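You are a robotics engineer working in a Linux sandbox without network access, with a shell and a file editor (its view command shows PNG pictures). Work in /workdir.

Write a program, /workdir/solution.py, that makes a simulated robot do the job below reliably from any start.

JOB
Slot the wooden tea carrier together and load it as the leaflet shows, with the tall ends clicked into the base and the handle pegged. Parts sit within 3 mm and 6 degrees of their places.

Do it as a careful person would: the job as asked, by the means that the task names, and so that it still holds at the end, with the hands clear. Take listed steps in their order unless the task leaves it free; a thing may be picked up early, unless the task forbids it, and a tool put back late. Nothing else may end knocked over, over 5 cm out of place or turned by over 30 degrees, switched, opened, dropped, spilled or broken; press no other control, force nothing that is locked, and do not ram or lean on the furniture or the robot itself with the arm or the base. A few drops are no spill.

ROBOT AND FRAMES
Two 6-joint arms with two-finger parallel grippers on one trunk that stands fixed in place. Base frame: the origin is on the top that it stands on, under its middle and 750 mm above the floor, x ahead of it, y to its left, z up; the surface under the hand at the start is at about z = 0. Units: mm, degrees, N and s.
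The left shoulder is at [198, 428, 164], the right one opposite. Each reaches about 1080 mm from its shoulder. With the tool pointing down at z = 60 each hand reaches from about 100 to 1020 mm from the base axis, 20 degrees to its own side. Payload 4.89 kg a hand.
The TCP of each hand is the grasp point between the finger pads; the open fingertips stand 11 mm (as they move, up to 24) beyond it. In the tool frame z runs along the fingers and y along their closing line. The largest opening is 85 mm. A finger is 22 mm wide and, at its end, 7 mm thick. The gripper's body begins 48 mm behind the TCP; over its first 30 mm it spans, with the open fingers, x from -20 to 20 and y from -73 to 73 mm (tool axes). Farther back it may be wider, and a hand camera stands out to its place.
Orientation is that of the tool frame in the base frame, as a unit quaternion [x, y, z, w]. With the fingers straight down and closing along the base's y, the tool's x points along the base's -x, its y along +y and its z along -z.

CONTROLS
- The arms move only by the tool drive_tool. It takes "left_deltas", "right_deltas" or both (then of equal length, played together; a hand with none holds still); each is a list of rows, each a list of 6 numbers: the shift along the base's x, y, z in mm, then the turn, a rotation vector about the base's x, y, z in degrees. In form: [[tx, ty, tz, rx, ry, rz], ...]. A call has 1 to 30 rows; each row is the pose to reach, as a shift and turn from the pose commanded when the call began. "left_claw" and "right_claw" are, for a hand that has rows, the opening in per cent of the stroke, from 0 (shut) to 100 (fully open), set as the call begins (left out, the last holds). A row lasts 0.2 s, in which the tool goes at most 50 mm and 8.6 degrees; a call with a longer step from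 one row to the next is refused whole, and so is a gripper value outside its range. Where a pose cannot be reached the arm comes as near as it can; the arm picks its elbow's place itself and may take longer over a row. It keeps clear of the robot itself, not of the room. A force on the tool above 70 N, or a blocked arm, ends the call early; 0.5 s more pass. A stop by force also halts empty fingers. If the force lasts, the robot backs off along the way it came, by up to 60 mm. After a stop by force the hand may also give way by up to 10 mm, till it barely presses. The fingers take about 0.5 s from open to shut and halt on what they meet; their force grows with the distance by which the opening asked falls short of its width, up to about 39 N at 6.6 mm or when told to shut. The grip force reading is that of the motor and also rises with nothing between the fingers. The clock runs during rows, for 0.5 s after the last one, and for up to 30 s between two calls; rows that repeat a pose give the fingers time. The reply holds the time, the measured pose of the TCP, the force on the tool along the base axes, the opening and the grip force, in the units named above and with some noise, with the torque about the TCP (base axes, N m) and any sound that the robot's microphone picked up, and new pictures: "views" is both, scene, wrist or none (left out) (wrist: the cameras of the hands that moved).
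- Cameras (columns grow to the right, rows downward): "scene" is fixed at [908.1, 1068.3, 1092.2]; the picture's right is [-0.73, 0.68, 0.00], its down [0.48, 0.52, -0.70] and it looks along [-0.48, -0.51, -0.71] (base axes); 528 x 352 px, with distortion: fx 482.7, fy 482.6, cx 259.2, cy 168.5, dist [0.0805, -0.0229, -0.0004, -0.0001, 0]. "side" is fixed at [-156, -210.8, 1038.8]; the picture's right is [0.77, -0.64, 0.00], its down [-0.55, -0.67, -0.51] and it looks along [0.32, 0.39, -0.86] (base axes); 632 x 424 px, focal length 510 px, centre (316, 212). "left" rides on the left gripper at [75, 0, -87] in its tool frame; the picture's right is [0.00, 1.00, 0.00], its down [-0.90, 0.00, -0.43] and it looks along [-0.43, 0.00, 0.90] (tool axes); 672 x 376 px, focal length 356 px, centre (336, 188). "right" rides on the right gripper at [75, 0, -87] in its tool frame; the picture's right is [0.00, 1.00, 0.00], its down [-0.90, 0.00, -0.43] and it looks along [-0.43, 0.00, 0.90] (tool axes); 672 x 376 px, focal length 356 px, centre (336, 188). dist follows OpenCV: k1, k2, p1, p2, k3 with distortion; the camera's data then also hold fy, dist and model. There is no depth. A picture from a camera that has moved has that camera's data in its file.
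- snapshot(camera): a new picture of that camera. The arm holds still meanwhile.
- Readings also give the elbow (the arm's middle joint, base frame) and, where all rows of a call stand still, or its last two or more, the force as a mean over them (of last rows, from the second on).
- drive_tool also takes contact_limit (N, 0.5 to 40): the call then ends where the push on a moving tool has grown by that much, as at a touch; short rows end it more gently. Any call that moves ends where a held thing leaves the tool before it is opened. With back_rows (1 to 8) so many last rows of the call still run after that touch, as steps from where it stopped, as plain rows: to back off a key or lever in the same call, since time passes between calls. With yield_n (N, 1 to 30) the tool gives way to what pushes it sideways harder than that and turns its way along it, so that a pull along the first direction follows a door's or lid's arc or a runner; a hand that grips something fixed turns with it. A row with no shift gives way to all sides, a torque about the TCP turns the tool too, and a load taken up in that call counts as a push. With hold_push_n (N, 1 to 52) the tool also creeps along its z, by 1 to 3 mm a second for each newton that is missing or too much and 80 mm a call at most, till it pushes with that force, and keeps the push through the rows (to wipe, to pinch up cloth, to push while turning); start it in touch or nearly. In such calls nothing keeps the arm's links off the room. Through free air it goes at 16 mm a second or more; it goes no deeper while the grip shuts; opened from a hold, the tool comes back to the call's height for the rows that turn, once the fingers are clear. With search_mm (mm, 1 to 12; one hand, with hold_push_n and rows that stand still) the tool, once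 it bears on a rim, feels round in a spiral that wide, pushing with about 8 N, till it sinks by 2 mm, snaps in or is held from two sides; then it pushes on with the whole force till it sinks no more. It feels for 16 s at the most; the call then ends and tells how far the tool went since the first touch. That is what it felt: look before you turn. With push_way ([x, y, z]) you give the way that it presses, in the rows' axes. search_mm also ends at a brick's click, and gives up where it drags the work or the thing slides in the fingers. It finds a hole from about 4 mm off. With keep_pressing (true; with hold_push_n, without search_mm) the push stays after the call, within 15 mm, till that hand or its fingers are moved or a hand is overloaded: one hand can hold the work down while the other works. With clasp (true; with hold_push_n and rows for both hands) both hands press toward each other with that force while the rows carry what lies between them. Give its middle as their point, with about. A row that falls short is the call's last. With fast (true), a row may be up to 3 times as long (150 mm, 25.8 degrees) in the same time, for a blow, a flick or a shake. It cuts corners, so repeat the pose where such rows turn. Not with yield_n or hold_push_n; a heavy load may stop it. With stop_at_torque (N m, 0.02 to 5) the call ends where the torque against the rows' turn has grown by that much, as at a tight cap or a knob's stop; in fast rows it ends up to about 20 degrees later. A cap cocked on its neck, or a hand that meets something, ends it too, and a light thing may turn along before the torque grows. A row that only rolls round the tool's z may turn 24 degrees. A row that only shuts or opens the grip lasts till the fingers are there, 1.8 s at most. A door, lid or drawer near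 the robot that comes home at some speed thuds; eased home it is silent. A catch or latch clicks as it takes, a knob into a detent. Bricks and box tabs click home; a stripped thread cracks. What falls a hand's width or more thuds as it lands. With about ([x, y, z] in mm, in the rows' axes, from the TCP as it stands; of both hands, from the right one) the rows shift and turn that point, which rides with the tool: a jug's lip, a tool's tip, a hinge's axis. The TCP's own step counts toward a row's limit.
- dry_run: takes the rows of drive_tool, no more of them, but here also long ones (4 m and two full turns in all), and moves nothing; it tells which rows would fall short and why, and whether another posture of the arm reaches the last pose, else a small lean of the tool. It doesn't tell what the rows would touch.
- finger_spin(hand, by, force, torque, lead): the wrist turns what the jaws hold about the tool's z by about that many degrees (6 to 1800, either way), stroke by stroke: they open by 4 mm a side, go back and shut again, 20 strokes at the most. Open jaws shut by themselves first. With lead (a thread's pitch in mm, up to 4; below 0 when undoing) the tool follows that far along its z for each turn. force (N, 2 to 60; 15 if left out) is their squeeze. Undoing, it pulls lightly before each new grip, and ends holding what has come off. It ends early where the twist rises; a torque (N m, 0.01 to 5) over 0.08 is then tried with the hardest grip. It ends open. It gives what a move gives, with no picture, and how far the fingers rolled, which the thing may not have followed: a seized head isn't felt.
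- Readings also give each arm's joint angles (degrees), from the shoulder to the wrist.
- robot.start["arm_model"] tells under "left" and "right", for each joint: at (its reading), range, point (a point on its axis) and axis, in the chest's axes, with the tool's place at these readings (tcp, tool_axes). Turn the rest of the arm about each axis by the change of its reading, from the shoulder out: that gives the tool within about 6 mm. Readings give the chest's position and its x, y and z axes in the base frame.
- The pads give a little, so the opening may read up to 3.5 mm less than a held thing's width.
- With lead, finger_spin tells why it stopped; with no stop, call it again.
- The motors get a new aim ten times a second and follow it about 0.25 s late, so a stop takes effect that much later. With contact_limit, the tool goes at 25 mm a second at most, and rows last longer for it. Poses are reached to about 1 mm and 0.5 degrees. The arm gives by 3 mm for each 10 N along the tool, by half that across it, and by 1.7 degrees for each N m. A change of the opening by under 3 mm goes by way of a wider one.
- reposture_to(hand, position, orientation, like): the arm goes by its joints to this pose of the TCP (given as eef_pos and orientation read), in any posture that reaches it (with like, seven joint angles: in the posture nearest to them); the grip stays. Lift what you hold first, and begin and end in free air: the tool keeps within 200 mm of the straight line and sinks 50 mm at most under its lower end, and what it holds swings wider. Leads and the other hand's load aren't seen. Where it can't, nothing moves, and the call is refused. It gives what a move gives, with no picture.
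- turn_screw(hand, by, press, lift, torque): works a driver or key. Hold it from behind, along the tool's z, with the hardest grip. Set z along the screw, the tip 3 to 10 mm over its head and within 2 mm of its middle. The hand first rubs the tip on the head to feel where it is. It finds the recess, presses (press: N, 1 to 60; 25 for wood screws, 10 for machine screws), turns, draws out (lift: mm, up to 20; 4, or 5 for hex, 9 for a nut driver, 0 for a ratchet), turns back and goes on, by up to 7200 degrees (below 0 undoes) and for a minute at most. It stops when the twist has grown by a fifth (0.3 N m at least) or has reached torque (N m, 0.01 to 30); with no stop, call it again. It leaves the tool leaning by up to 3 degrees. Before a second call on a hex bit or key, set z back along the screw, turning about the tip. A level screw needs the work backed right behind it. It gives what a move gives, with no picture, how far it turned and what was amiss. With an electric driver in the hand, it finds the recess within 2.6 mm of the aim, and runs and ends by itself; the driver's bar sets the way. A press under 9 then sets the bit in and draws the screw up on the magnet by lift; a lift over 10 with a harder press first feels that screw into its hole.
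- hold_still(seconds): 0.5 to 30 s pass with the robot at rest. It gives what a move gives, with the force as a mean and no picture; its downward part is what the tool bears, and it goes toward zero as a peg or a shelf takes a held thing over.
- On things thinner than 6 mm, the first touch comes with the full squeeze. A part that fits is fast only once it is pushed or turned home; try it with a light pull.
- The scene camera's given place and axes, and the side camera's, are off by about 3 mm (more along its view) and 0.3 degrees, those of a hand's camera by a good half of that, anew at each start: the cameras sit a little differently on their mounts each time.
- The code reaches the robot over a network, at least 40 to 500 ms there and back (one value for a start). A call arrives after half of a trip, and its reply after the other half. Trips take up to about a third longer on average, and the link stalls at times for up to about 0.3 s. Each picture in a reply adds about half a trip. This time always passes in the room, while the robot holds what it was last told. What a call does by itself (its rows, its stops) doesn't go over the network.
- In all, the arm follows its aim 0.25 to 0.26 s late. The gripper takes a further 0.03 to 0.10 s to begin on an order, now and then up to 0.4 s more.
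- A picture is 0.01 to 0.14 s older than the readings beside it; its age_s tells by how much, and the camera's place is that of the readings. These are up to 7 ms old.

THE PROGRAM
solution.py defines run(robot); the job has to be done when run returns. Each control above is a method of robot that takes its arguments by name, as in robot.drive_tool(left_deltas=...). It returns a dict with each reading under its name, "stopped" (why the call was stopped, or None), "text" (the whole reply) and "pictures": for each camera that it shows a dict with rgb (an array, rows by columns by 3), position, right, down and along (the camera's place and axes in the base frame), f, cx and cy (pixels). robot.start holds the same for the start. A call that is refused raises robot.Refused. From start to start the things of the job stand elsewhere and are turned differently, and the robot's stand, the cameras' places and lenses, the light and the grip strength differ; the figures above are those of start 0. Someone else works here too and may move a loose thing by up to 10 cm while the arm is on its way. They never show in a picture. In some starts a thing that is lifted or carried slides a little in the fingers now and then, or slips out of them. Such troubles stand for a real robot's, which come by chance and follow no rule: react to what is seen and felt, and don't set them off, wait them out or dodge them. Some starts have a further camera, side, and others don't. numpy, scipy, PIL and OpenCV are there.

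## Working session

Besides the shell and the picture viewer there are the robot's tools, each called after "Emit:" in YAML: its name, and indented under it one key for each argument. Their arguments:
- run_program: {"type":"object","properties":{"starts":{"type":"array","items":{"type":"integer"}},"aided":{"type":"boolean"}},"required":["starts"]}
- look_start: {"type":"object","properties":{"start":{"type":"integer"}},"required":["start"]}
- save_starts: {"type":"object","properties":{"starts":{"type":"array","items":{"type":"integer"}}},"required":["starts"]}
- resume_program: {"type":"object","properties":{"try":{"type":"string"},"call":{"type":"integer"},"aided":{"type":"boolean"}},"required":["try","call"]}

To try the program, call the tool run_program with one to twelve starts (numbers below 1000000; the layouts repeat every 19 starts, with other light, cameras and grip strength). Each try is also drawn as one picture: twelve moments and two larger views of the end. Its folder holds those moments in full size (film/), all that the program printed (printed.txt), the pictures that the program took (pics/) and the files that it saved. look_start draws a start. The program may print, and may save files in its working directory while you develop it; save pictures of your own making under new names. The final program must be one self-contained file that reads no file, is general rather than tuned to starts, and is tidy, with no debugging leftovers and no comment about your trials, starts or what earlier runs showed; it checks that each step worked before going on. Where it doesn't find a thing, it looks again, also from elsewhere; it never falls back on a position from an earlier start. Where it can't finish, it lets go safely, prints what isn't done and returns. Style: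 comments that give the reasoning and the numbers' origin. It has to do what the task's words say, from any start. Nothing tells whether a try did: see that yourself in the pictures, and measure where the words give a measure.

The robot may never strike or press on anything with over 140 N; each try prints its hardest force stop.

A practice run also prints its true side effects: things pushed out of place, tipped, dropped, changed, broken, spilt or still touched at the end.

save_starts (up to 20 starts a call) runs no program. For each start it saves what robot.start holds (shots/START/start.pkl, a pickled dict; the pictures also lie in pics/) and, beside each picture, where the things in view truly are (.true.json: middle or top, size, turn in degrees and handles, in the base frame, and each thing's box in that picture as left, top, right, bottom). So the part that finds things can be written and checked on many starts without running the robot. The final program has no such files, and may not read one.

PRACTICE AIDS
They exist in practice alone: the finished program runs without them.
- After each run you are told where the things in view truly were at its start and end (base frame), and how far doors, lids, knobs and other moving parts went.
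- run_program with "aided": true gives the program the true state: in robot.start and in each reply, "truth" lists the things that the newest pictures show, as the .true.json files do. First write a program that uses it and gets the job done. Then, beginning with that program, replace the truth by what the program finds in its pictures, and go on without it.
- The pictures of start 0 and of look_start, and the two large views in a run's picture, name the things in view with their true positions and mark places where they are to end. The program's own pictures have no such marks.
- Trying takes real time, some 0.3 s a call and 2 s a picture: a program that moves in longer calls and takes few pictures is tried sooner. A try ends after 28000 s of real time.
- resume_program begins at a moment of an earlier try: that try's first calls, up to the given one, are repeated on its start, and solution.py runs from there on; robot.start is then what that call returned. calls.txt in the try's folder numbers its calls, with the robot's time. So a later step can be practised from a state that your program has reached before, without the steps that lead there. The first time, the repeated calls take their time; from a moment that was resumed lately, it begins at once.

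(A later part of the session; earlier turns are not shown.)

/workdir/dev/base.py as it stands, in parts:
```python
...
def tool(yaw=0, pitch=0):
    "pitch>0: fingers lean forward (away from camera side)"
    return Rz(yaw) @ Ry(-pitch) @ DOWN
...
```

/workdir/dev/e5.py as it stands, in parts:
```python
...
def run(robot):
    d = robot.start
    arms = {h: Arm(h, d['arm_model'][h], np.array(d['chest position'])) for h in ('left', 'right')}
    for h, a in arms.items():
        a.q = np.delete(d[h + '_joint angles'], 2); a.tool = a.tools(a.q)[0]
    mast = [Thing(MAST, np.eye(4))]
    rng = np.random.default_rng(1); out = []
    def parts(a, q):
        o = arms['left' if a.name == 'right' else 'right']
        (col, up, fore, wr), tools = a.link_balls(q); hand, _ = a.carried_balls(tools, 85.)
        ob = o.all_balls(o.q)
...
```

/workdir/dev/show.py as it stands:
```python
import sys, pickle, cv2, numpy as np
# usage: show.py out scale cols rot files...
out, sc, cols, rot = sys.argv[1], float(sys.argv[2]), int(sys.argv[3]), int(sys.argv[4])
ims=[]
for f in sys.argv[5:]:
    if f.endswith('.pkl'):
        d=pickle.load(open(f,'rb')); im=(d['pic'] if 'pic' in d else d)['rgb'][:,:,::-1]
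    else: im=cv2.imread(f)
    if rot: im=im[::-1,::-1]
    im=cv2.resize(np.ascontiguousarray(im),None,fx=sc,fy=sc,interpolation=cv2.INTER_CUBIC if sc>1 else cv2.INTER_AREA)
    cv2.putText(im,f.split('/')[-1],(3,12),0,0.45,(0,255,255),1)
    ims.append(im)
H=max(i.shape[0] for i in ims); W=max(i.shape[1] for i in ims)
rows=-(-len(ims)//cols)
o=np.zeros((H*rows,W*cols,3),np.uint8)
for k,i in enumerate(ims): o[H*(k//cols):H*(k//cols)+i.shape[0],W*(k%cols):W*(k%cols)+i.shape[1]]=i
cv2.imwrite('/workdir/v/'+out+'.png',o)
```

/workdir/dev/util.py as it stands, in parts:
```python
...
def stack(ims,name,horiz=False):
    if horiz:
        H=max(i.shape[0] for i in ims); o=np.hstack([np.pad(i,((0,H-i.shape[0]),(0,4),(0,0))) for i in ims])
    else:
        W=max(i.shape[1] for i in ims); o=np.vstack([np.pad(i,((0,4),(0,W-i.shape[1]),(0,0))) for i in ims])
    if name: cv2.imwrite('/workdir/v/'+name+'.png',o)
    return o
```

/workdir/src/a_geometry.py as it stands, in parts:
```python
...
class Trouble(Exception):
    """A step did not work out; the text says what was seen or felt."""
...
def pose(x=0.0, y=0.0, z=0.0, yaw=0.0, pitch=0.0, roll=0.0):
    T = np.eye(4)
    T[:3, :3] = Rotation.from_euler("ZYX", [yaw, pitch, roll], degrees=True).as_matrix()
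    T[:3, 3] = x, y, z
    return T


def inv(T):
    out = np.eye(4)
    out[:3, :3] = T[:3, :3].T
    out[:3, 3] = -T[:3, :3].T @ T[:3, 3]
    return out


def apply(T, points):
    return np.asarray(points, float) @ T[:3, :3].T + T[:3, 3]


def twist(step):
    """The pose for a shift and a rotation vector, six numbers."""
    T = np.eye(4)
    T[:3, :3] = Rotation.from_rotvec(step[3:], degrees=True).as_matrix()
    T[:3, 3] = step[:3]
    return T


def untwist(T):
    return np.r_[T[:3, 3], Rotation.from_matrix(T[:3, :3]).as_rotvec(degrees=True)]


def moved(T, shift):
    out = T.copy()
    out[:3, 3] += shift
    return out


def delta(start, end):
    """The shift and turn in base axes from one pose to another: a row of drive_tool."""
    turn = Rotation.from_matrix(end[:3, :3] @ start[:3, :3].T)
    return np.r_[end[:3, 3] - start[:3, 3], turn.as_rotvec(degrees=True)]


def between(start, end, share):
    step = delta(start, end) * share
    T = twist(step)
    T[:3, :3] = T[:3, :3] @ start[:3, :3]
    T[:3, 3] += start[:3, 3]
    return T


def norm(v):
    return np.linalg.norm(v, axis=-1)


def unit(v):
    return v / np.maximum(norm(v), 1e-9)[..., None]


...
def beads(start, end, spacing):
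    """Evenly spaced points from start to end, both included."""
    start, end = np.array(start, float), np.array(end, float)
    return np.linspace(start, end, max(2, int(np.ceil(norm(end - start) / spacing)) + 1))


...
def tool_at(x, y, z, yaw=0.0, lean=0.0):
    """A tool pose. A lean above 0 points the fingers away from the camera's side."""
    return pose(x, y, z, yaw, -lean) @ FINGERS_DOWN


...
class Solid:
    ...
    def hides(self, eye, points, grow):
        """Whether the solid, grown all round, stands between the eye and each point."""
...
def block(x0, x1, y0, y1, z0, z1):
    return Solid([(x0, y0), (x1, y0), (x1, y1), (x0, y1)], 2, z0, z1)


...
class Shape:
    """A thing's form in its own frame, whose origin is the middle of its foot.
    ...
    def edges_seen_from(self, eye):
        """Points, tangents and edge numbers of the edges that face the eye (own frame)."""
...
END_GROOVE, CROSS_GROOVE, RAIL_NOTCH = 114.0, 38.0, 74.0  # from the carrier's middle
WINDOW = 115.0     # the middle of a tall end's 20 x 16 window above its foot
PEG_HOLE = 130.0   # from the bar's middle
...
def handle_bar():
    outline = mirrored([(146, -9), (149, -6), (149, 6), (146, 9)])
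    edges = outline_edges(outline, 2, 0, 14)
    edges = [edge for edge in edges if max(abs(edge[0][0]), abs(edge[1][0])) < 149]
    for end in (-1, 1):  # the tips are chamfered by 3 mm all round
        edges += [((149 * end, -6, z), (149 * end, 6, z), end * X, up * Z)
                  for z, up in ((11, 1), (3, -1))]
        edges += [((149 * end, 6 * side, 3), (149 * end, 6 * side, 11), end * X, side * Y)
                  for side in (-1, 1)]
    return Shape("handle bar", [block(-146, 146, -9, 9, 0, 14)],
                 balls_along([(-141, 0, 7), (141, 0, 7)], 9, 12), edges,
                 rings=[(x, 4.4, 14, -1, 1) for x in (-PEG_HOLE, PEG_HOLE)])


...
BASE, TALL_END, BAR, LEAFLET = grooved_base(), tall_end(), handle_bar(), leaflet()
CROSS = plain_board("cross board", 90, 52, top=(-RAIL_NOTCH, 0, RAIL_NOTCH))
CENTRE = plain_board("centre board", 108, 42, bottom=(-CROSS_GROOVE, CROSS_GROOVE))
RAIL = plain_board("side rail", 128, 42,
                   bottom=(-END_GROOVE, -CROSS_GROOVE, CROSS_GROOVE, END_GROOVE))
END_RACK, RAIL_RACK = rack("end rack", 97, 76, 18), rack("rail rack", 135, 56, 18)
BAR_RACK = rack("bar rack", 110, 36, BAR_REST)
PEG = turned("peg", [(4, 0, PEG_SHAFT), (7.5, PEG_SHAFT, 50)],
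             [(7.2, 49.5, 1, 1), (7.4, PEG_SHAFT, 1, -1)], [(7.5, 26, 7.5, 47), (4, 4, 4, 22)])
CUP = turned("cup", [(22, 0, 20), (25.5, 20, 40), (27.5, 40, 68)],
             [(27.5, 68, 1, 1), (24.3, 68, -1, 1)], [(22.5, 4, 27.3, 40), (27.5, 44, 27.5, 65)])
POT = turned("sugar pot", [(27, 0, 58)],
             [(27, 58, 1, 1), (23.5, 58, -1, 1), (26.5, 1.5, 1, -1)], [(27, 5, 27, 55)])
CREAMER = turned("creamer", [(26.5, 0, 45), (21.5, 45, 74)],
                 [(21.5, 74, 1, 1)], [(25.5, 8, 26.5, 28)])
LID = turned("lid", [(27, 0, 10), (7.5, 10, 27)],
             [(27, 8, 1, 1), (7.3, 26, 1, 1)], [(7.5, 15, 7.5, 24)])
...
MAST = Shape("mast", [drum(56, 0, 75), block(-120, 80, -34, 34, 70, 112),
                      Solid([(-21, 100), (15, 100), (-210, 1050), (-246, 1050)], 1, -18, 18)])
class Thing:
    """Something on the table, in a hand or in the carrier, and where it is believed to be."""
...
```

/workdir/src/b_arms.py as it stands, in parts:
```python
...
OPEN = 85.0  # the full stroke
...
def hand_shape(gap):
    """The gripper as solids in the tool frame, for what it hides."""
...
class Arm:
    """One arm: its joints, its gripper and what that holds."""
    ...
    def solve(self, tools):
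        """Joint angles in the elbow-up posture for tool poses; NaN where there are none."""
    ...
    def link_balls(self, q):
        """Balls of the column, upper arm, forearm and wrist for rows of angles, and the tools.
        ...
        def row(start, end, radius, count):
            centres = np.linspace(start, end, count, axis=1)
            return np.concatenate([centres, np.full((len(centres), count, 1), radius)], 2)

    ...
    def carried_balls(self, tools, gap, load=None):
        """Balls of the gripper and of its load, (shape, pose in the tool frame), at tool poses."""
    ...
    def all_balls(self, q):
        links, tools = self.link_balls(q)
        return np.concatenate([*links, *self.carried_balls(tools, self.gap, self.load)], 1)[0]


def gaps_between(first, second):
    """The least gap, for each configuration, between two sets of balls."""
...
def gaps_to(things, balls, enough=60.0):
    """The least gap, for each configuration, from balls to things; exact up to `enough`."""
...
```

View /workdir/v/a.png

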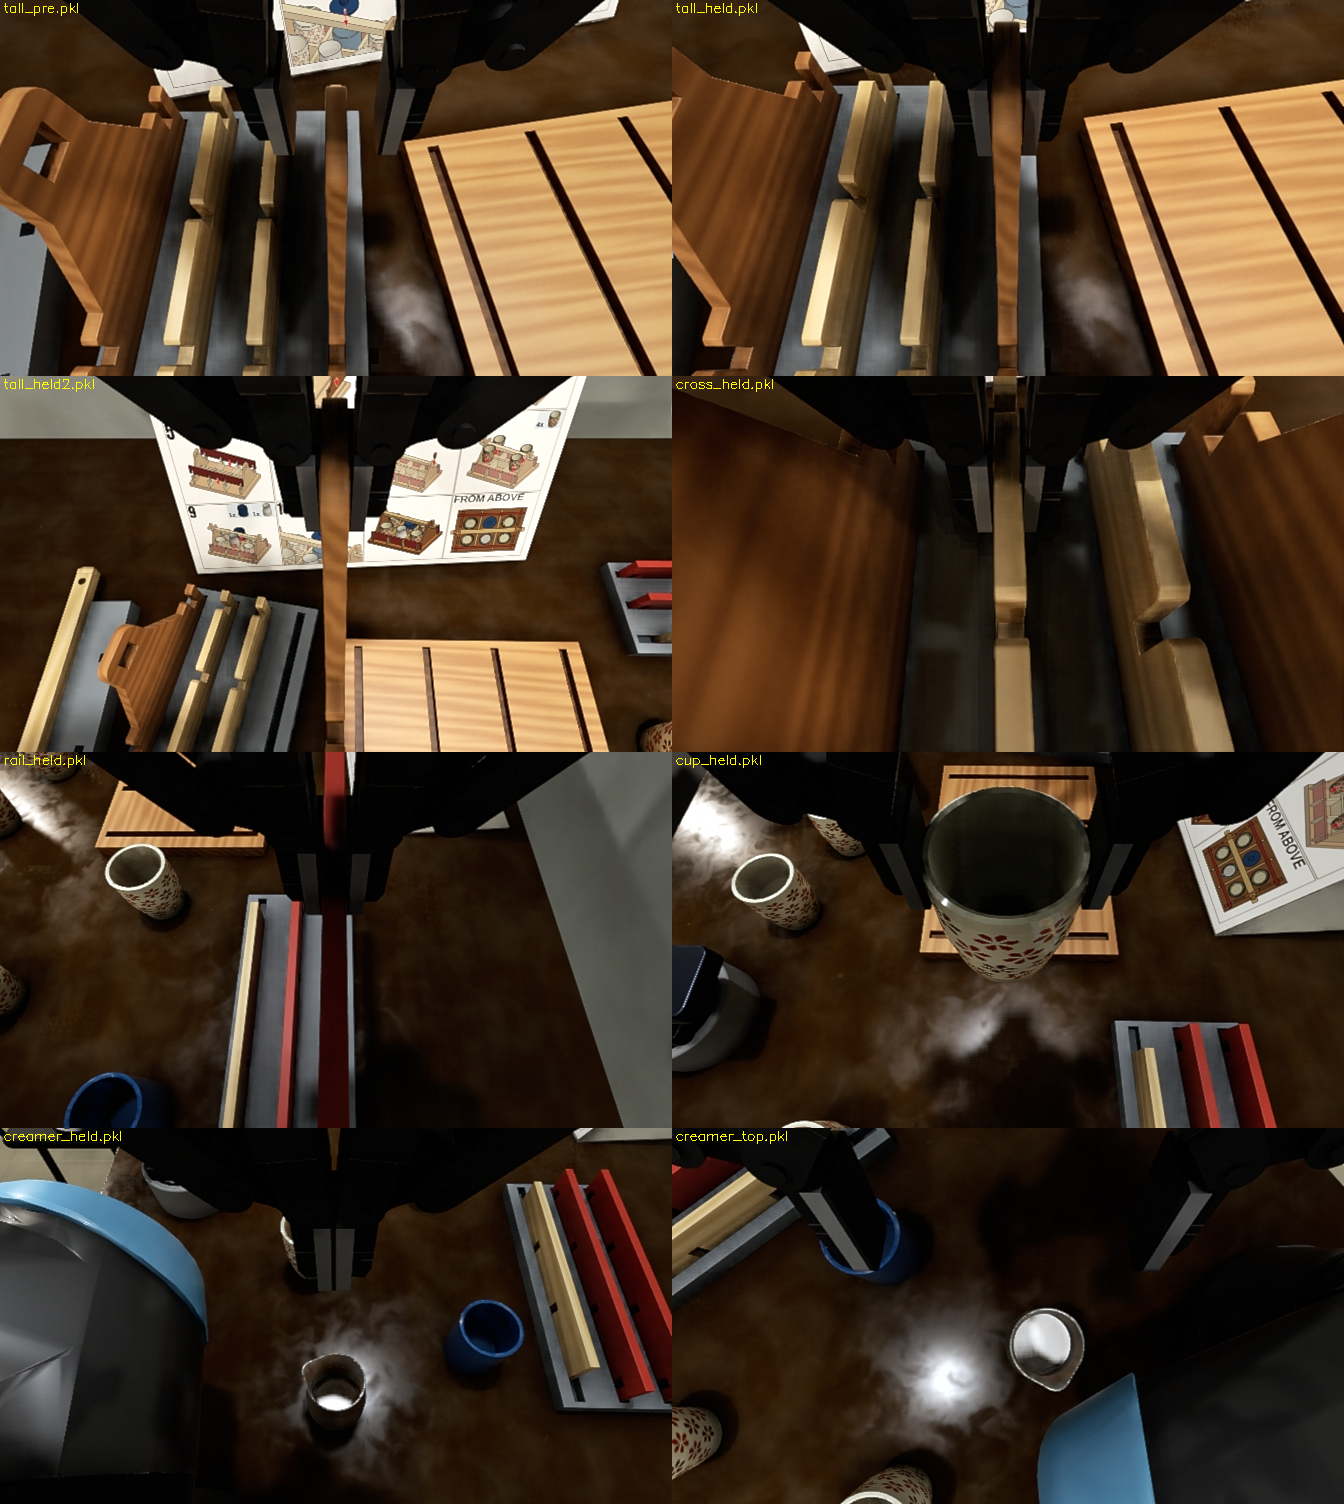

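```bash
cd /workdir && cat > src/c_motion.py <<'EOF'


# ---------------------------------------------------------------------------------------------
# Moving
# ---------------------------------------------------------------------------------------------

ROW_SHIFT, ROW_TURN = 45.0, 8.0  # a little under what a row may do
TRAVEL_MARGIN = 20.0   # to things, for fast moves: these cut corners by some 10 mm
ROBOT_MARGIN = 26.0    # the robot's own guard stops the arm at about 20 mm by this model
OVER_ALL = 165.0       # above the tallest thing that somebody may move (a tall end, 142)
TABLE_X = -90.0, 680.0  # a load stays over this part of the table, in case it slips

# Where the arms do not go: the chairs behind the table and the wall beyond it.
KEEP_OUT = [Thing(Shape("chairs", [block(-900, -260, -1200, 1200, -300, 200)]), np.eye(4)),
            Thing(Shape("wall", [block(860, 1200, -1500, 1500, -300, 1500)]), np.eye(4)),
            Thing(MAST, np.eye(4))]


def sweep(poses, shift=12.0, turn=4.0):
    """Poses close enough together to check the straight runs between the given ones."""
    out = [poses[0]]
    for start, end in zip(poses, poses[1:]):
        step = delta(start, end)
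        count = int(np.ceil(max(norm(step[:3]) / shift, norm(step[3:]) / turn, 1)))
        out += [between(start, end, (i + 1) / count) for i in range(count)]
    return np.array(out)


def eased(length):
    """Shares of a run that is `length` full rows long; it starts and ends with short rows."""
    count = int(np.ceil(length + min(1.6, 3 * length) + 1e-6))
    steps = np.minimum(0.25 + 0.4 * np.minimum(np.arange(count), np.arange(count)[::-1]), 1)
    while steps.sum() < length:
        steps = np.insert(steps, len(steps) // 2, 1.0)
    return np.cumsum(steps) / steps.sum()


class Run:
    """Straight runs of the tool close to things, with the opening and the load that it has.

    `gripped` may touch the fingers, and `bearing` may touch the load.
    """

    def __init__(self, poses, gap, load=None, gripped=(), bearing=(), margin=2.0):
        self.poses, self.gap, self.load = poses, gap, load
        self.gripped, self.bearing, self.margin = gripped, bearing, margin


class Rig:
    """The two arms among the things on the table."""

    def __init__(self, robot):
        self.robot, start = robot, robot.start
        chest = np.array(start["chest position"])
        self.arms = [Arm(name, start["arm_model"][name], chest) for name in ("left", "right")]
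        self.things = []
        self.random = np.random.default_rng(0)
        self.read(start)
        for arm in self.arms:
            arm.aim = arm.tool

    def other(self, arm):
        return self.arms[arm is self.arms[0]]

    def read(self, reply):
        for arm in self.arms:
            arm.tool = np.eye(4)
            arm.tool[:3, :3] = Rotation.from_quat(reply[arm.name + "_orientation"]).as_matrix()
            arm.tool[:3, 3] = reply[arm.name + "_eef_pos"]
            arm.q = np.delete(reply[arm.name + "_joint angles"], 2)
            arm.gap = min(reply[arm.name + "_finger_gap"], OPEN)
            arm.force = np.array(reply[arm.name + "_force"])
            arm.torque = np.array(reply[arm.name + "_wrist_torque"])
            if arm.held:
                arm.held.pose = arm.tool @ arm.grip
        return reply

    # --- room ---

    def slack(self, arm, q, run=None, partner=None):
        """For rows of angles, the clearance beyond what is needed; below 0 they are not free.

        Without a run, the hand is as it is now and needs room to travel. `partner` gives
        the other arm's balls where it is not to be taken as it stands.
        """
        run = run or Run(None, arm.gap, arm.load, margin=TRAVEL_MARGIN)
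        other = self.other(arm)
        (column, upper, fore, wrist), tools = arm.link_balls(q)
        hand, load = arm.carried_balls(tools, run.gap, run.load)
        links, end = np.concatenate([upper, fore, wrist], 1), np.concatenate([hand, load], 1)
        moving = np.concatenate([links, end], 1)
        things = [thing for thing in self.things if thing not in (arm.held, other.held)]
        partner = other.all_balls(other.q) if partner is None else partner
        gaps = [gaps_to(things, links) - 8,
                gaps_to([t for t in things if t not in run.gripped], hand) - run.margin,
                gaps_to([t for t in things if t not in (*run.gripped, *run.bearing)], load)
                - run.margin,
                gaps_to(KEEP_OUT, moving) - 15,
                gaps_between(end, np.concatenate([column, upper], 1)) - ROBOT_MARGIN,
                gaps_between(np.concatenate([fore, wrist], 1), column) - ROBOT_MARGIN,
                gaps_between(end, fore) - 10,
                gaps_between(moving, partner) - ROBOT_MARGIN,
                (links[..., 2] - links[..., 3]).min(1) - 20,
                (hand[..., 2] - hand[..., 3]).min(1) - min(run.margin, 10) + 1]
        if run.load:
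            middle = (tools @ run.load[1])[:, 0] @ np.r_[run.load[0].middle, 1]
            gaps += [middle - TABLE_X[0], TABLE_X[1] - middle]
            if not run.bearing:
                gaps.append((load[..., 2] - load[..., 3]).min(1) - run.margin)
        return np.min(gaps, 0)

    def room_for(self, arm, runs, partner=None):
        """The least slack along the runs, or -inf where the arm cannot follow them."""
        angles = [arm.solve(sweep(run.poses)) for run in runs]
        if any(np.isnan(q).any() or np.abs(np.diff(q, axis=0)).max(initial=0) > 40 for q in angles):
            return -np.inf
        least = np.inf
        for run, q in zip(runs, angles):
            for part in (q[-1:], q[:-1]):  # the end is the likeliest to be tight
                if len(part) and least >= 0:
                    least = min(least, self.slack(arm, part, run, partner).min())
        return least

    def post(self, arm):
        """The balls of an arm that stay where they are however it moves."""
        return arm.link_balls(arm.q)[0][0][0]

    # --- planning ---

    def free(self, arm, path, allowance):
        """Whether a path of straight legs in joint space is free."""
        for start, end in zip(path, path[1:]):
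            q = beads(start, end, 3.0)
            for part in (q[1::5], np.delete(q, np.s_[1::5], 0)):
                if not len(part):
                    continue
                # An end that is itself tight may be left or neared, but not made tighter.
                allowed = np.min([np.where(norm(part - at) < 25, spare, 0) for at, spare in allowance], 0)
                if (self.slack(arm, part) < allowed).any():
                    return False
        return True

    def route(self, arm, goal, wander):
        """Joint angles from here to the goal: straight, else up and over, else by wandering."""
        start = arm.q
        allowance = [(q, min(self.slack(arm, q)[0] - 2, 0)) for q in (start, goal)]
        if self.free(arm, [start, goal], allowance):
            return [start, goal]
        ends = arm.tools(np.array([start, goal]))
        for height in (300, 380, 460, 540):
            lifted = arm.solve([moved(T, max(height - T[2, 3], 0) * Z) for T in ends])
            path = [start, *lifted, goal]
            if not np.isnan(lifted).any() and self.free(arm, path, allowance):
                return path
        trees = [[start]], [[goal]]  # each entry is a path from the tree's root
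        for turn in range(wander):
            heading, out = np.radians(self.random.uniform(-180, 180)), self.random.uniform(250, 700)
            spot = arm.hub + out * np.array([np.cos(heading), np.sin(heading), 0])
            q = arm.solve(tool_at(*spot[:2], self.random.uniform(250, 600),
                                  self.random.uniform(-180, 180)))[0]
            if np.isnan(q[0]) or self.slack(arm, q)[0] < 0:
                continue
            reached = []
            for tree in trees:
                near = sorted(tree, key=lambda path: norm(path[-1] - q))[:3]
                path = next((p for p in near if self.free(arm, [p[-1], q], allowance)), None)
                if path:
                    tree.append(path + [q])
                    reached.append(path)
            if len(reached) == 2:
                return reached[0] + [q] + reached[1][::-1]
        return None

    def rests(self, arm):
        """Joint angles in which the idle arm can wait, hand high, the nearest first."""
        q = [arm.solve(tool_at(*(arm.hub[:2] + out * np.array([np.cos(a), np.sin(a)])), height,
                               np.degrees(a)))[0]
             for a in np.radians(np.arange(-120, 121, 20)) for out, height in ((380, 400), (330, 560))]
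        return sorted((a for a in q if not np.isnan(a[0])), key=lambda a: norm(a - arm.q))

    def rest_for(self, arm, runs):
        """Where the other arm can wait while this one makes the runs: angles, or None."""
        other = self.other(arm)
        if self.room_for(arm, runs) >= 0:
            return other.q
        for q in self.rests(other):
            if (self.room_for(arm, runs, other.all_balls(q)) >= 0
                    and self.slack(other, q, partner=self.post(arm))[0] >= 0):
                return q
        return None

    def travel(self, arm, target, runs=()):
        """Takes the hand through free air to a pose. The other arm makes room for the way
        there and for the runs that are to follow."""
        goal, other = arm.solve(target)[0], self.other(arm)
        if np.isnan(goal[0]):
            raise Trouble(f"the {arm.name} hand cannot reach {target[:3, 3].round()}")
        runs = [*runs, Run([target], arm.gap, arm.load)]
        here = other.q
        for wander in (0, 120):
            for rest in [here, *self.rests(other)]:
                if self.room_for(arm, runs, other.all_balls(rest)) < 0:
                    continue
                aside = [here] if rest is here else self.route(other, rest, 0)
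                if aside is None:
                    continue
                other.q = rest
                path = self.route(arm, goal, wander)
                other.q = here
                if path:
                    self.follow(other, aside)
                    return self.follow(arm, path)
                if wander:
                    wander //= 2
        raise Trouble(f"no free way for the {arm.name} hand to {target[:3, 3].round()}")

    # --- driving ---

    def drive(self, arm, poses, opening=None, **options):
        """One call of drive_tool through the poses. Returns its reply."""
        options[arm.name + "_deltas"] = [delta(arm.aim, T).tolist() for T in poses]
        if opening is not None:
            options[arm.name + "_claw"] = float(np.clip(100 * opening / OPEN, 0, 100))
        reply = self.read(self.robot.drive_tool(**options))
        # Rows count from the pose last commanded. After a stop that is where the tool stands.
        arm.aim = poses[-1]
        if reply["stopped"] or "hold_push_n" in options or norm(delta(arm.aim, arm.tool)[:3]) > 12:
            arm.aim = arm.tool
        return reply

    def drive_all(self, arm, poses):
        """Drives through free air; anything that stops the hand there is a trouble."""
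        for part in np.array_split(np.array(poses), int(np.ceil(len(poses) / 30))):
            reply = self.drive(arm, part)
            if reply["stopped"] or norm(delta(part[-1], arm.tool)[:3]) > 12:
                raise Trouble(f"the {arm.name} hand stopped on its way: {reply['stopped']}")

    def follow(self, arm, path):
        poses = []
        for start, end in zip(path, path[1:]):
            if np.abs(end - start).max() < 0.1:
                continue
            tools = arm.tools(np.linspace(start, end, 40))
            steps = np.array([delta(a, b) for a, b in zip(tools, tools[1:])])
            rows = np.r_[0, np.cumsum(np.max([norm(steps[:, :3]) / ROW_SHIFT, norm(steps[:, 3:]) / ROW_TURN,
                                              np.full(39, np.abs(end - start).max() / 39 / 14)], 0))]
            shares = np.interp(eased(rows[-1]) * rows[-1], rows, np.linspace(0, 1, 40))
            poses += list(arm.tools(start + shares[:, None] * (end - start)))
        if poses:
            self.drive_all(arm, poses)

    def line(self, arm, target, speed=ROW_SHIFT):
        """A straight move with rows of `speed` mm at most."""
        step = delta(arm.aim, target)
        length = max(norm(step[:3]) / speed, norm(step[3:]) / ROW_TURN, 0.01)
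        self.drive_all(arm, [between(arm.aim, target, share) for share in eased(length)])

    def settle(self, arm, target, point=(0, 0, 0), within=0.5):
        """Corrects the aim until a point that rides on the tool reads right. The joints stick
        and slip by about 0.7 mm, so three corrections do all that can be done."""
        for _ in range(3):
            off = apply(target, point) - apply(arm.tool, point)
            turn = delta(arm.tool, target)[3:]
            if norm(off) < within and norm(turn) < 0.3:
                break
            self.drive(arm, [target @ inv(arm.tool) @ arm.aim] * 2)

    def open(self, arm, gap):
        if abs(arm.gap - gap) > 1.5:
            self.drive(arm, [arm.aim], gap)
EOF
cat > src/d_vision.py <<'EOF'


# ---------------------------------------------------------------------------------------------
# Seeing: edge models fitted to the hand cameras' pictures
# ---------------------------------------------------------------------------------------------

LINEAR = ((np.arange(256) / 255) ** 2.2).astype(np.float32)  # grey levels as light


class View:
    """A hand camera's picture, with what stood in its way at the time."""

    def __init__(self, picture, arm, arms):
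        self.arm, self.rgb, self.f = arm, np.ascontiguousarray(picture["rgb"]), picture["f"]
        self.centre = np.array([picture["cx"], picture["cy"]]) - 0.5  # as an array index
        self.size = np.array(self.rgb.shape[1::-1])
        self.mount = np.eye(4)
        self.mount[:3] = np.array([picture[k] for k in ("right", "down", "along", "position")]).T
        self.mount[:3, :3] = Rotation.from_matrix(self.mount[:3, :3]).as_matrix()
        self.correction = arm.eye
        self.hands = [Thing(hand_shape(a.gap), a.tool) for a in arms]
        self.links = np.vstack([np.concatenate(a.link_balls(a.q)[0], 1)[0] for a in arms])
        self.links = self.links[norm(self.links[:, :3] - self.mount[:3, 3]) > self.links[:, 3] + 45]
        self.light = LINEAR[self.rgb]
        # Edge directions as doubled angles, so that an edge's two polarities agree. Contrast is
        # relative, for shaded parts to count, and saturates well above the picture's grain.
        levels = cv2.GaussianBlur(np.log(self.rgb.astype(np.float32) + 14), (0, 0), 0.8)
        gx, gy = (cv2.Sobel(levels, -1, *order, ksize=3) / 8 for order in ((1, 0), (0, 1)))
        xx, yy, xy = (np.sum(a * b, 2) for a, b in ((gx, gx), (gy, gy), (gx, gy)))
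        floor = max(0.06 ** 2, 9 * np.median(xx + yy))
        self.field = np.dstack([xx - yy, 2 * xy]) / (xx + yy + floor)[..., None]

    @property
    def camera(self):
        return self.mount @ self.correction

    def project(self, points):
        """Array indices (column, row) of points; far outside for those behind the camera."""
        local = apply(inv(self.camera), points)
        return self.centre + self.f * local[..., :2] / np.maximum(local[..., 2:], 1e-3)

    def inside(self, pixels, border=2):
        return np.all((pixels > border) & (pixels < self.size - 1 - border), -1)

    def ground(self, pixels, height):
        """Where the rays through pixels meet a level plane."""
        rays = np.insert((np.asarray(pixels) - self.centre) / self.f, 2, 1, -1) @ self.camera[:3, :3].T
        eye = self.camera[:3, 3]
        return eye + rays * ((height - eye[2]) / np.minimum(rays[..., 2], -0.05))[..., None]

    def sees(self, points, things, own=None):
        """Which points are in the picture and not behind the robot or one of the things."""
        seen = self.inside(self.project(points), 5)
        seen[seen] = in_sight(self.camera[:3, 3], points[seen], [*self.hands, *things], self.links, own)
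        return seen

    def edge_peaks(self, pixels, normals, reach):
        """Along each normal, the offsets and strengths of the four clearest colour steps."""
        offsets = np.arange(-reach - 1.5, reach + 1.6, 0.5)
        grid = pixels[:, None] + offsets[:, None] * normals[:, None]
        along = normals[:, None, ::-1] * (1, -1)
        profile = sum(cv2.remap(self.light, (grid + k * along).astype(np.float32), None,
                                cv2.INTER_CUBIC, borderMode=cv2.BORDER_REPLICATE) for k in (-1, 0, 1)) / 3
        profile = np.maximum(profile, 0)
        # A step is placed in linear light, where blur does not shift it, and weighed in grey levels.
        rise = norm(profile[:, 2:] - profile[:, :-2])
        grey = norm(np.sqrt(profile[:, 2:] + 0.002) - np.sqrt(profile[:, :-2] + 0.002))
        before, at, after = rise[:, :-2], rise[:, 1:-1], rise[:, 2:]
        strength = np.where((at >= before) & (at > after), grey[:, 1:-1], 0)
        where = offsets[2:-2] + 0.25 * (before - after) / np.minimum(before - 2 * at + after, -1e-9)
        best = np.argsort(-strength, 1)[:, :4]
        return np.take_along_axis(where, best, 1), np.take_along_axis(strength, best, 1)


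def in_sight(eye, points, things, balls, own=None):
    """Which points the eye sees past the things and the balls. The points lie on `own`."""
    seen = np.ones(len(points), bool)
    rays = points - eye
    lengths = norm(rays)
    rays = rays / lengths[:, None]

    def passing(centres):
        """How near each ray comes to each centre."""
        ahead = (centres - eye) @ rays.T
        nearest = np.clip(ahead, 0, lengths)
        return np.sqrt(np.maximum(norm(centres - eye)[:, None] ** 2 - nearest * (2 * ahead - nearest), 0))

    if len(balls):
        seen &= np.all(passing(balls[:, :3]) > balls[:, 3:], 0)
    for thing in things:
        near = seen & (passing(thing.middle[None])[0] < thing.shape.radius)
        if near.any():
            to_thing = inv(thing.pose)
            local = apply(to_thing, eye), apply(to_thing, points[near])
            grow = 1.5 if thing is not own else -4.0 if thing.shape.round else -1.0
            seen[near] = ~np.any([solid.hides(*local, grow) for solid in thing.shape.solids], 0)
    return seen


def edges_in(view, members, things):
    """Points and tangents of the members' edges that the view shows apart from each other."""
    found = []
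    for number, thing in enumerate(members):
        points, tangents, edge = thing.shape.edges_seen_from(apply(inv(thing.pose), view.camera[:3, 3]))
        points = apply(thing.pose, points)
        seen = view.sees(points, {*things, *members}, thing)
        found.append(np.c_[points, tangents @ thing.pose[:3, :3].T, edge + 1000 * number][seen])
    found = np.vstack(found)
    pixels = view.project(found[:, :3])
    ahead = view.project(found[:, :3] + found[:, 3:6]) - pixels
    scale = view.f / norm(found[:, :3] - view.camera[:3, 3])
    keep = norm(ahead) > 0.25 * scale  # not seen end-on
    return found[keep, :3], found[keep, 3:6], found[keep, 6]


def picture_normals(view, points, tangents):
    pixels = view.project(points)
    return pixels, unit(view.project(points + tangents) - pixels)[..., ::-1] * (1, -1)


class Body:
    """Things that move as one in a fit. `spread` is how far they may be off: shifts and turns
    in the axes of `frame`."""

    def __init__(self, members, spread, frame=None):
        self.members, self.spread = members, np.maximum(spread, 1e-3)
        self.frame = self.prior = members[0].pose if frame is None else frame
        self.share, self.count = 0.0, 0  # of its edge points in sight, those that were found

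    def shift(self, step):
        self.place(self.frame @ twist(step))

    def place(self, frame):
        change, self.frame = frame @ inv(self.frame), frame
        for thing in self.members:
            thing.pose = change @ thing.pose


def fit(views, bodies, things, loose=None, doubt=(2.0, 1.0, 0.5)):
    """Moves the bodies until their edges lie on those in the views.

    The camera of the arm `loose` may move as well. `doubt` is how many pixels the edges may be
    off, round by round.
    """
    camera_spread = np.array([2, 2, 2, 0.35, 0.35, 0.35])  # what the mounts and readings are off
    spread = np.concatenate([body.spread for body in bodies] + [camera_spread])
    nudge = np.zeros(6)
    for blur in doubt:
        sightings = []
        for index, body in enumerate(bodies):
            for view in views:
                points, tangents, edges = edges_in(view, body.members, things)
                if len(points):
                    pixels, normals = picture_normals(view, points, tangents)
                    offsets, strengths = view.edge_peaks(pixels, normals, np.ceil(2.5 * blur + 0.5))
                    sightings.append((index, view, apply(inv(body.frame), points), normals,
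                                      np.sum(pixels * normals, 1)[:, None] + offsets,
                                      strengths ** 2 / (strengths ** 2 + 0.04 ** 2) * (strengths + 0.1),
                                      crowded(pixels, normals, edges)))
        for _ in range(6):
            off = np.concatenate([untwist(inv(b.prior) @ b.frame) for b in bodies] + [nudge])
            normal, right = np.diag(spread ** -2.0), -off / spread ** 2
            hits = np.zeros((len(bodies), 2))
            for index, view, local, normals, peaks, strengths, crowd in sightings:
                to_camera = inv(view.camera) @ bodies[index].frame
                seen = apply(to_camera, local)
                misses = peaks - np.sum((view.centre + view.f * seen[:, :2] / seen[:, 2:]) * normals, 1)[:, None]
                likely = strengths * np.exp(-0.5 * (misses / blur) ** 2)
                miss = np.take_along_axis(misses, likely.argmax(1)[:, None], 1)[:, 0]
                weight = likely.max(1) / (likely.max(1) + 0.05) * np.where(crowd, 0.15, 1) / (0.3 + blur) ** 2
                slope = view.f / seen[:, 2:] * np.c_[normals, -np.sum(normals * seen[:, :2], 1) / seen[:, 2]]
                rows = np.zeros((len(miss), len(spread)))
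                in_body = slope @ to_camera[:3, :3]
                rows[:, 6 * index:6 * index + 6] = np.c_[in_body, np.radians(np.cross(local, in_body))]
                if view.arm is loose:
                    rows[:, -6:] = -np.c_[slope, np.radians(np.cross(seen, slope))]
                normal += rows.T * weight @ rows
                right += rows.T @ (weight * miss)
                hits[index] += np.sum((np.abs(miss) < 1) & (likely.max(1) > 0.01)), len(miss)
            step = np.linalg.solve(normal, right)
            for index, body in enumerate(bodies):
                body.shift(step[6 * index:6 * index + 6])
            nudge += step[-6:]
            for view in views:
                if view.arm is loose:
                    view.correction = view.correction @ twist(step[-6:])
    errors = np.sqrt(np.diag(np.linalg.inv(normal)))
    for index, body in enumerate(bodies):
        body.share, body.count = hits[index, 0] / max(hits[index, 1], 1), hits[index, 0]
        body.error = errors[6 * index:6 * index + 6]


def crowded(pixels, normals, edges):
    """Which edge points have another edge running beside them, too near to tell the two apart."""
    first, second = cKDTree(pixels).query_pairs(7, output_type="ndarray").T
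    beside = ((edges[first] != edges[second]) & (np.abs(np.sum(normals[first] * normals[second], 1)) > 0.95)
              & (np.abs(np.sum((pixels[first] - pixels[second]) * normals[first], 1)) < 2.2)
              & (np.abs(np.sum((pixels[first] - pixels[second]) * normals[first], 1)) > 0.5))
    return np.isin(np.arange(len(pixels)), np.r_[first[beside], second[beside]])


def agreement(view, points, tangents, changes, blur=0.0):
    """How well the picture's edges run along the given ones after each of the pose changes:
    the sum over the points, from -1 to 1 each, and the number of points in the picture."""
    field = cv2.GaussianBlur(view.field, (0, 0), blur) if blur else view.field
    sums, counts = np.zeros((2, len(changes)))
    to_camera = (inv(view.camera) @ changes).astype(np.float32)
    points, tangents = np.c_[points, np.ones(len(points))].T.astype(np.float32), tangents.T.astype(np.float32)
    for start in range(0, len(changes), 2000):
        part = np.s_[start:start + 2000]
        p, t = to_camera[part, :3] @ points, to_camera[part, :3, :3] @ tangents
        depth = np.maximum(p[:, 2], 1e-3)
        u, v = p[:, 0] / depth, p[:, 1] / depth
        du, dv = t[:, 0] - u * t[:, 2], t[:, 1] - v * t[:, 2]
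        u, v = (np.float32(c) + np.float32(view.f) * w for c, w in zip(view.centre, (u, v)))
        found = cv2.remap(field, u, v, cv2.INTER_LINEAR)
        sums[part] = np.sum((found[..., 0] * (dv * dv - du * du) - found[..., 1] * 2 * du * dv)
                            / (du * du + dv * dv + 1e-6), 1)
        counts[part] = np.sum((u > 0) & (u < view.size[0] - 1) & (v > 0) & (v < view.size[1] - 1), 1)
    return sums, counts


def grid_of(ranges, steps):
    """Pose changes on a grid: six half-ranges and steps, for shifts and turns."""
    axes = [np.arange(-(r // s), r // s + 0.5) * s if r else [0.0] for r, s in zip(ranges, steps)]
    grid = np.stack(np.meshgrid(*axes, indexing="ij"), -1).reshape(-1, 6)
    changes = np.tile(np.eye(4), (len(grid), 1, 1))
    changes[:, :3, :3] = Rotation.from_rotvec(grid[:, 3:], degrees=True).as_matrix()
    changes[:, :3, 3] = grid[:, :3]
    return changes


def scan(views, body, things, ranges, pixels=1.5):
    """Puts the body at the pose on a grid where its edges agree best, so that a fit does not
    settle on a neighbouring edge. Returns the mean agreement there."""
    middle = body.members[0].middle
    step = pixels * min(norm(view.camera[:3, 3] - middle) / view.f for view in views)
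    lever = max(norm(t.middle - body.frame[:3, 3]) + 0.7 * t.shape.radius for t in body.members)
    frames = body.frame @ grid_of(ranges, [step] * 3 + [np.degrees(step / lever)] * 3)
    total = np.zeros((2, len(frames)))
    for view in views:
        points, tangents, _ = edges_in(view, body.members, things)
        if len(points):
            few = np.s_[::1 + len(points) // 160]
            total += agreement(view, points[few], tangents[few], frames @ inv(body.frame), pixels / 2)
    scores = total[0] / (total[1] + 10)
    body.place(frames[scores.argmax()])
    body.prior = body.frame
    return scores.max()
EOF
cat > dev/vt.py <<'EOF'
import sys, glob, pickle, time
src=''.join(open(f).read() for f in sorted(glob.glob('/workdir/src/*.py')))
exec(src)
np.set_printoptions(precision=2, suppress=True, linewidth=170)
def load(f): return pickle.load(open(f,'rb'))
class FakeRobot:
    def __init__(s,n=0): s.start=load(f'/workdir/shots/{n}/start.pkl')
    class Refused(Exception): pass
def view_of(f, rig):
    d=load(f); rig.read(d['read']); p=d['pic']
    arm=min(rig.arms,key=lambda a:norm(a.tool[:3,3]-p['position']))
    return View(p,arm,rig.arms)
SH={'grooved base':BASE,'tall end':TALL_END,'cross board':CROSS,'centre board':CENTRE,'side rail':RAIL,'handle bar':BAR,'locking peg':PEG,'flowered tea cup':CUP,'steel creamer':CREAMER,'blue sugar pot':POT,'blue pot lid':LID}
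def draw(view, members, things=(), s=2, crop=None, gain=1.0):
    im=(255*(view.rgb[:,:,::-1]/255.)**(1/gain)).astype(np.uint8)
    im=cv2.resize(im,None,fx=s,fy=s,interpolation=cv2.INTER_CUBIC)
    P,T,E=edges_in(view,list(members),things)
    uv=(view.project(P)+.5)*s-.5
    for p in uv: cv2.circle(im,tuple(np.round(p*8).astype(int)),6,(0,255,0),-1,cv2.LINE_AA,3)
    if crop is not None and len(uv):
        a=np.maximum(uv.min(0)-crop*s,0).astype(int); b=(uv.max(0)+crop*s).astype(int); im=im[a[1]:b[1],a[0]:b[0]]
    return np.ascontiguousarray(im[::-1,::-1])
def sheet(ims,name,width=1600):
    rows=[];row=[];w=0
    for i in ims:
        if row and w+i.shape[1]>width: rows.append(row);row=[];w=0
        row.append(i);w+=i.shape[1]+3
    rows.append(row)
    rows=[np.hstack([np.pad(i,((0,max(j.shape[0] for j in r)-i.shape[0]+3),(0,3),(0,0))) for i in r]) for r in rows]
    W=max(r.shape[1] for r in rows)
    cv2.imwrite(f'/workdir/v/{name}.png',np.vstack([np.pad(r,((0,0),(0,W-r.shape[1]),(0,0))) for r in rows]))
def pp(T): return np.r_[T[:3,3],Rotation.from_matrix(T[:3,:3]).as_euler('ZYX',degrees=True)]
EOF
cat > /tmp/t1.py <<'EOF'
exec(open('/workdir/dev/vt.py').read())
rig=Rig(FakeRobot())
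for h in ('left','right'):
    views=[view_of(f,rig) for f in sorted(glob.glob(f'/workdir/runs/005_start0/cal_{h}*.pkl'))]
    base=Thing(BASE,pose(305,188,0,-93)); t=time.time()
    b=Body([base],[5,5,3,.5,.5,3]); print(scan(views[:1],b,[],[12,12,0,0,0,6]),pp(base.pose),time.time()-t)
    fit(views,[b],[],views[0].arm,(4,2,1,.5,.5)); print(pp(base.pose),untwist(views[0].correction),b.share,b.count,b.error,time.time()-t)
    for v in views:
        th=Thing(BASE,base.pose); b=Body([th],[5,5,.01,.01,.01,3]); fit([v],[b],[]); print(pp(th.pose),round(b.share,2),b.count)
d=load('/workdir/runs/002_start0/ends0.pkl')
for t in d['truth']: print(t)
EOF
python3 /tmp/t1.py
```

```text
0.8211066302131204 [302.97 192.66   0.   -90.92   0.     0.  ] 0.052796363830566406
[302.4  192.97   0.3  -91.     0.05   0.07] [-0.2   0.28  0.    0.11  0.05  0.15] 0.9994137189759624 5114.0 [0.01 0.02 0.06 0.03 0.02 0.06] 0.3785223960876465
[302.48 192.94   0.3  -91.01   0.05   0.07] 1.0 501.0
[302.46 192.95   0.3  -91.     0.05   0.07] 1.0 573.0
[302.2  192.96   0.3  -90.98   0.05   0.07] 1.0 612.0
[302.51 193.07   0.3  -91.02   0.05   0.07] 1.0 640.0
[302.44 192.81   0.3  -91.02   0.06   0.07] 1.0 582.0
[302.38 193.04   0.3  -91.02   0.06   0.07] 1.0 579.0
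[302.3  192.95   0.3  -91.01   0.05   0.07] 1.0 596.0
[302.38 192.98   0.3  -91.01   0.05   0.07] 1.0 506.0
[302.34 192.97   0.3  -91.     0.05   0.07] 1.0 527.0
0.6273258449314357 [298.73 192.22   0.   -91.22   0.     0.  ] 0.027345657348632812
[302.17 192.14  -1.73 -90.8    0.07   0.07] [-0.4   2.17 -1.9  -0.18 -0.04 -0.1 ] 1.0 5015.0 [0.02 0.02 0.05 0.03 0.02 0.06] 0.3450965881347656
[302.1  192.1   -1.73 -90.81   0.06   0.07] 1.0 526.0
[302.21 192.09  -1.73 -90.79   0.07   0.07] 1.0 487.0
[302.06 192.16  -1.73 -90.82   0.07   0.07] 1.0 585.0
[302.19 192.22  -1.73 -90.81   0.07   0.07] 1.0 581.0
[302.07 192.08  -1.73 -90.79   0.06   0.07] 1.0 587.0
[302.33 192.12  -1.73 -90.79   0.06   0.07] 1.0 583.0
[302.36 192.21  -1.73 -90.81   0.07   0.07] 1.0 582.0
[302.02 192.2   -1.74 -90.79   0.06   0.07] 1.0 599.0
[302.22 192.11  -1.73 -90.8    0.07   0.07] 1.0 485.0
{'name': 'grooved base', 'centre': [302.0, 192.0, 9.0], 'size': [268.0, 196.0, 18.0], 'yaw': -91.0, 'tilt': 0, 'foot_top_z': [0.0, 18.0]}
{'name': 'cross board', 'centre': [357.0, 466.0, 31.0], 'size': [8.0, 180.0, 52.0], 'yaw': -101.0, 'tilt': 0, 'foot_top_z': [5.0, 57.0]}
{'name': 'cross board', 'centre': [350.0, 427.0, 31.0], 'size': [8.0, 180.0, 52.0], 'yaw': -101.0, 'tilt': 0, 'foot_top_z': [5.0, 57.0]}
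{'name': 'centre board', 'centre': [400.0, -144.0, 26.0], 'size': [216.0, 8.0, 42.0], 'yaw': -91.0, 'tilt': 0, 'foot_top_z': [5.0, 47.0]}
{'name': 'side rail', 'centre': [440.0, -145.0, 26.0], 'size': [256.0, 8.0, 42.0], 'yaw': -91.0, 'tilt': 0, 'foot_top_z': [5.0, 47.0]}
{'name': 'side rail', 'centre': [480.0, -146.0, 26.0], 'size': [256.0, 8.0, 42.0], 'yaw': -91.0, 'tilt': 0, 'foot_top_z': [5.0, 47.0]}
{'name': 'handle bar', 'centre': [335.0, 623.0, 31.0], 'size': [298.0, 18.0, 14.0], 'yaw': 0.0, 'tilt': 0, 'foot_top_z': [24.0, 38.0]}
{'name': 'locking peg', 'centre': [192.0, 395.0, 25.0], 'size': [15.0, 15.0, 50.0], 'yaw': 162.0, 'tilt': 0, 'foot_top_z': [0.0, 50.0]}
{'name': 'locking peg', 'centre': [148.0, 664.0, 25.0], 'size': [15.0, 15.0, 50.0], 'yaw': -89.0, 'tilt': 0, 'foot_top_z': [0.0, 50.0]}
{'name': 'flowered tea cup', 'centre': [62.0, 114.0, 34.0], 'size': [55.0, 55.0, 68.0], 'yaw': 114.0, 'tilt': 0, 'foot_top_z': [0.0, 68.0]}
{'name': 'flowered tea cup', 'centre': [150.0, -116.0, 34.0], 'size': [55.0, 55.0, 68.0], 'yaw': 163.0, 'tilt': 0, 'foot_top_z': [0.0, 68.0]}
{'name': 'flowered tea cup', 'centre': [103.0, 213.0, 34.0], 'size': [55.0, 55.0, 68.0], 'yaw': 177.0, 'tilt': 0, 'foot_top_z': [0.0, 68.0]}
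{'name': 'flowered tea cup', 'centre': [290.0, -8.0, 34.0], 'size': [55.0, 55.0, 68.0], 'yaw': 3.0, 'tilt': 0, 'foot_top_z': [0.0, 68.0]}
{'name': 'steel creamer', 'centre': [177.0, -272.0, 37.0], 'size': [53.0, 53.0, 74.0], 'yaw': -113.0, 'tilt': 0, 'foot_top_z': [0.0, 74.0]}
{'name': 'blue sugar pot', 'centre': [311.0, -220.0, 29.0], 'size': [54.0, 54.0, 58.0], 'yaw': 146.0, 'tilt': 0, 'foot_top_z': [0.0, 58.0]}
{'name': 'blue pot lid', 'centre': [70.0, 561.0, 14.0], 'size': [54.0, 54.0, 27.0], 'yaw': -144.0, 'tilt': 0, 'foot_top_z': [0.0, 27.0]}
```

```bash
cd /workdir && cat >> dev/vt.py <<'EOF'
def from_truth(t):
    sh=SH[t['name']]; yaw=t['yaw']+(90 if sh in (CROSS,TALL_END) else 0)
    return Thing(sh,pose(*t['centre'][:2],t['foot_top_z'][0],yaw))
def kit_from_truth(truth):
    th=[from_truth(t) for t in truth if t['name'] in SH]
    cr=[t for t in th if t.shape is CROSS]; mid=cr[0].pose.copy(); mid[:3,3]=(cr[0].pose[:3,3]+cr[1].pose[:3,3])/2
    if not any(t.shape is TALL_END for t in th): th+=[Thing(TALL_END,mid@pose(0,y,0)) for y in (-60,60)]
    th.append(Thing(END_RACK,mid@pose(0,0,-5)))
    rl=[t for t in th if t.shape is RAIL]; c=[t for t in th if t.shape is CENTRE][0]
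    rl.sort(key=lambda t:norm(t.pose[:3,3]-c.pose[:3,3]))
    th.append(Thing(RAIL_RACK,rl[0].pose@pose(0,0,-5)))
    b=[t for t in th if t.shape is BAR][0]
    th.append(Thing(BAR_RACK,b.pose@pose(0,0,-24)))
    return th
EOF
cat > /tmp/t2.py <<'EOF'
exec(open('/workdir/dev/vt.py').read())
rig=Rig(FakeRobot())
R='/workdir/runs/'
truth=load(R+'002_start0/ends0.pkl')['truth']
ims=[]
for f,shapes in (('002_start0/ends0',(TALL_END,CROSS,END_RACK)),('002_start0/bar0',(BAR,BAR_RACK)),('002_start0/rails0',(RAIL,CENTRE,RAIL_RACK)),('002_start0/rails1',(RAIL,CENTRE,RAIL_RACK)),('003_start0/tall_face',(TALL_END,CROSS,END_RACK))):
    th=kit_from_truth(truth); v=view_of(R+f+'.pkl',rig)
    mem=[t for t in th if t.shape in shapes]
    b=Body([t for t in mem if 'rack' not in t.name],[4,4,2,.3,.3,2]); before=b.frame; fit([v],[b],th,None,(3,2,1,.5))
    for t in mem:
        if 'rack' in t.name: t.pose=b.frame@inv(before)@t.pose
    print(f,pp(b.frame),b.share,b.count)
    ims.append(draw(v,mem,th,2,15,1.3))
sheet(ims,'a',1700)
EOF
python3 /tmp/t2.py
```

```text
002_start0/ends0 [357.48 466.82   5.86 -10.68   0.22  -0.05] 0.9664268585131894 806.0
002_start0/bar0 [335.41 624.26  24.55   0.31  -0.17  -0.03] 0.9897435897435898 193.0
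002_start0/rails0 [ 396.9  -143.04    0.88  -91.26   -0.05   -0.05] 0.9927360774818402 410.0
002_start0/rails1 [ 399.41 -143.38   -0.52  -91.11    0.24    0.02] 0.9820627802690582 438.0
003_start0/tall_face [356.24 466.26   0.22 -10.82  -0.07   0.16] 0.7332382310984308 514.0
```

View /workdir/v/a.png

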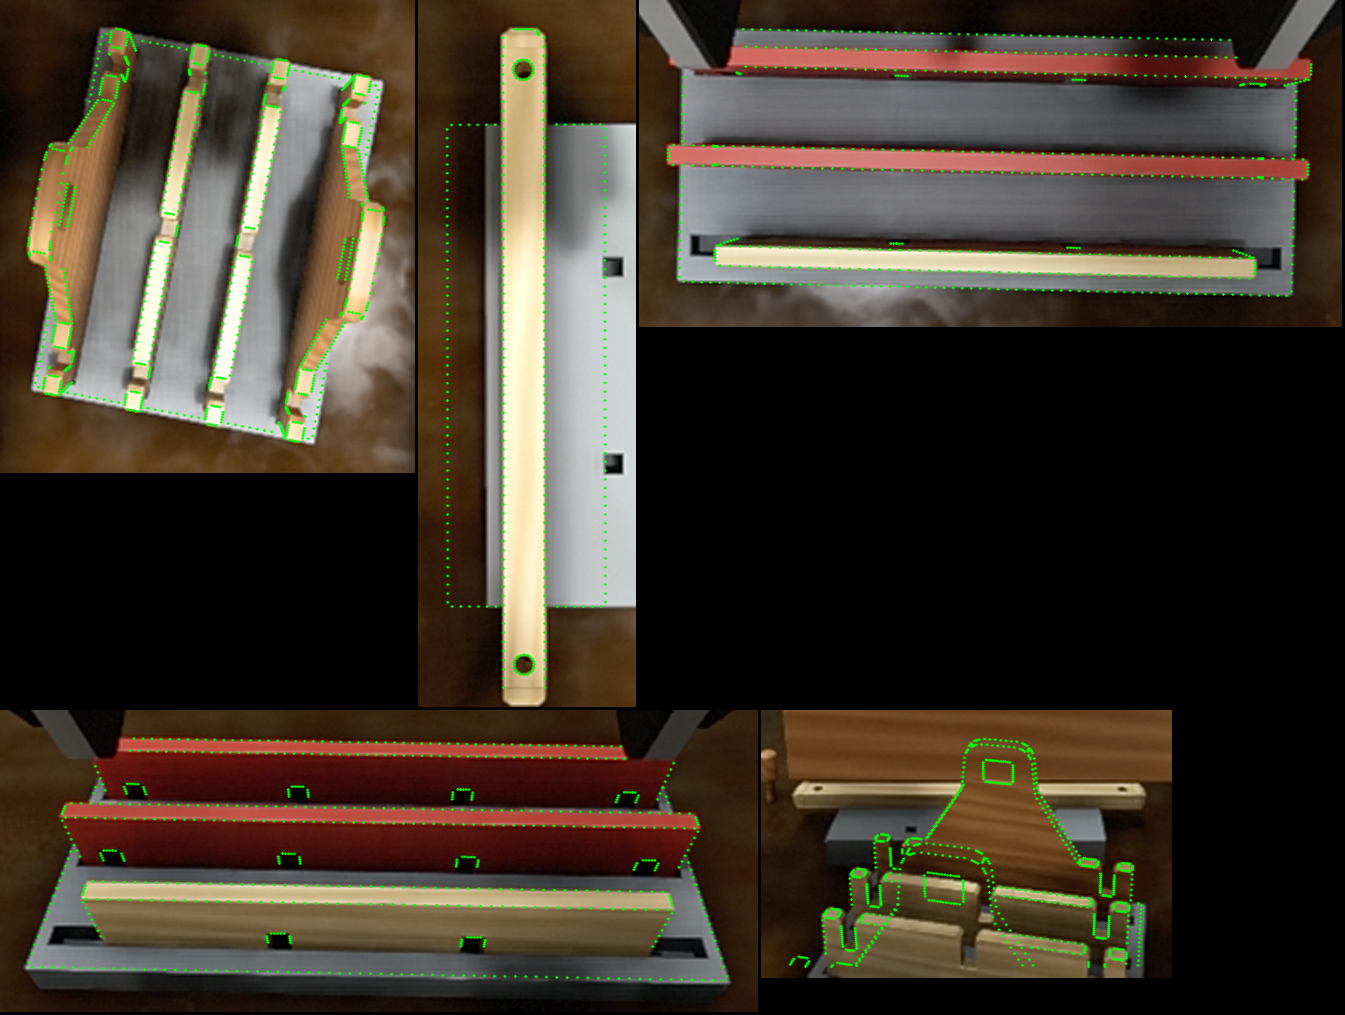

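```bash
cd /workdir && python3 dev/show.py b 1 2 1 runs/004_start0/{peg,pot,pot_face,pot_held,cup_face,creamer_face,creamer_pre,bar_end,hole,p019}.pkl
```

```text
(no output)
```

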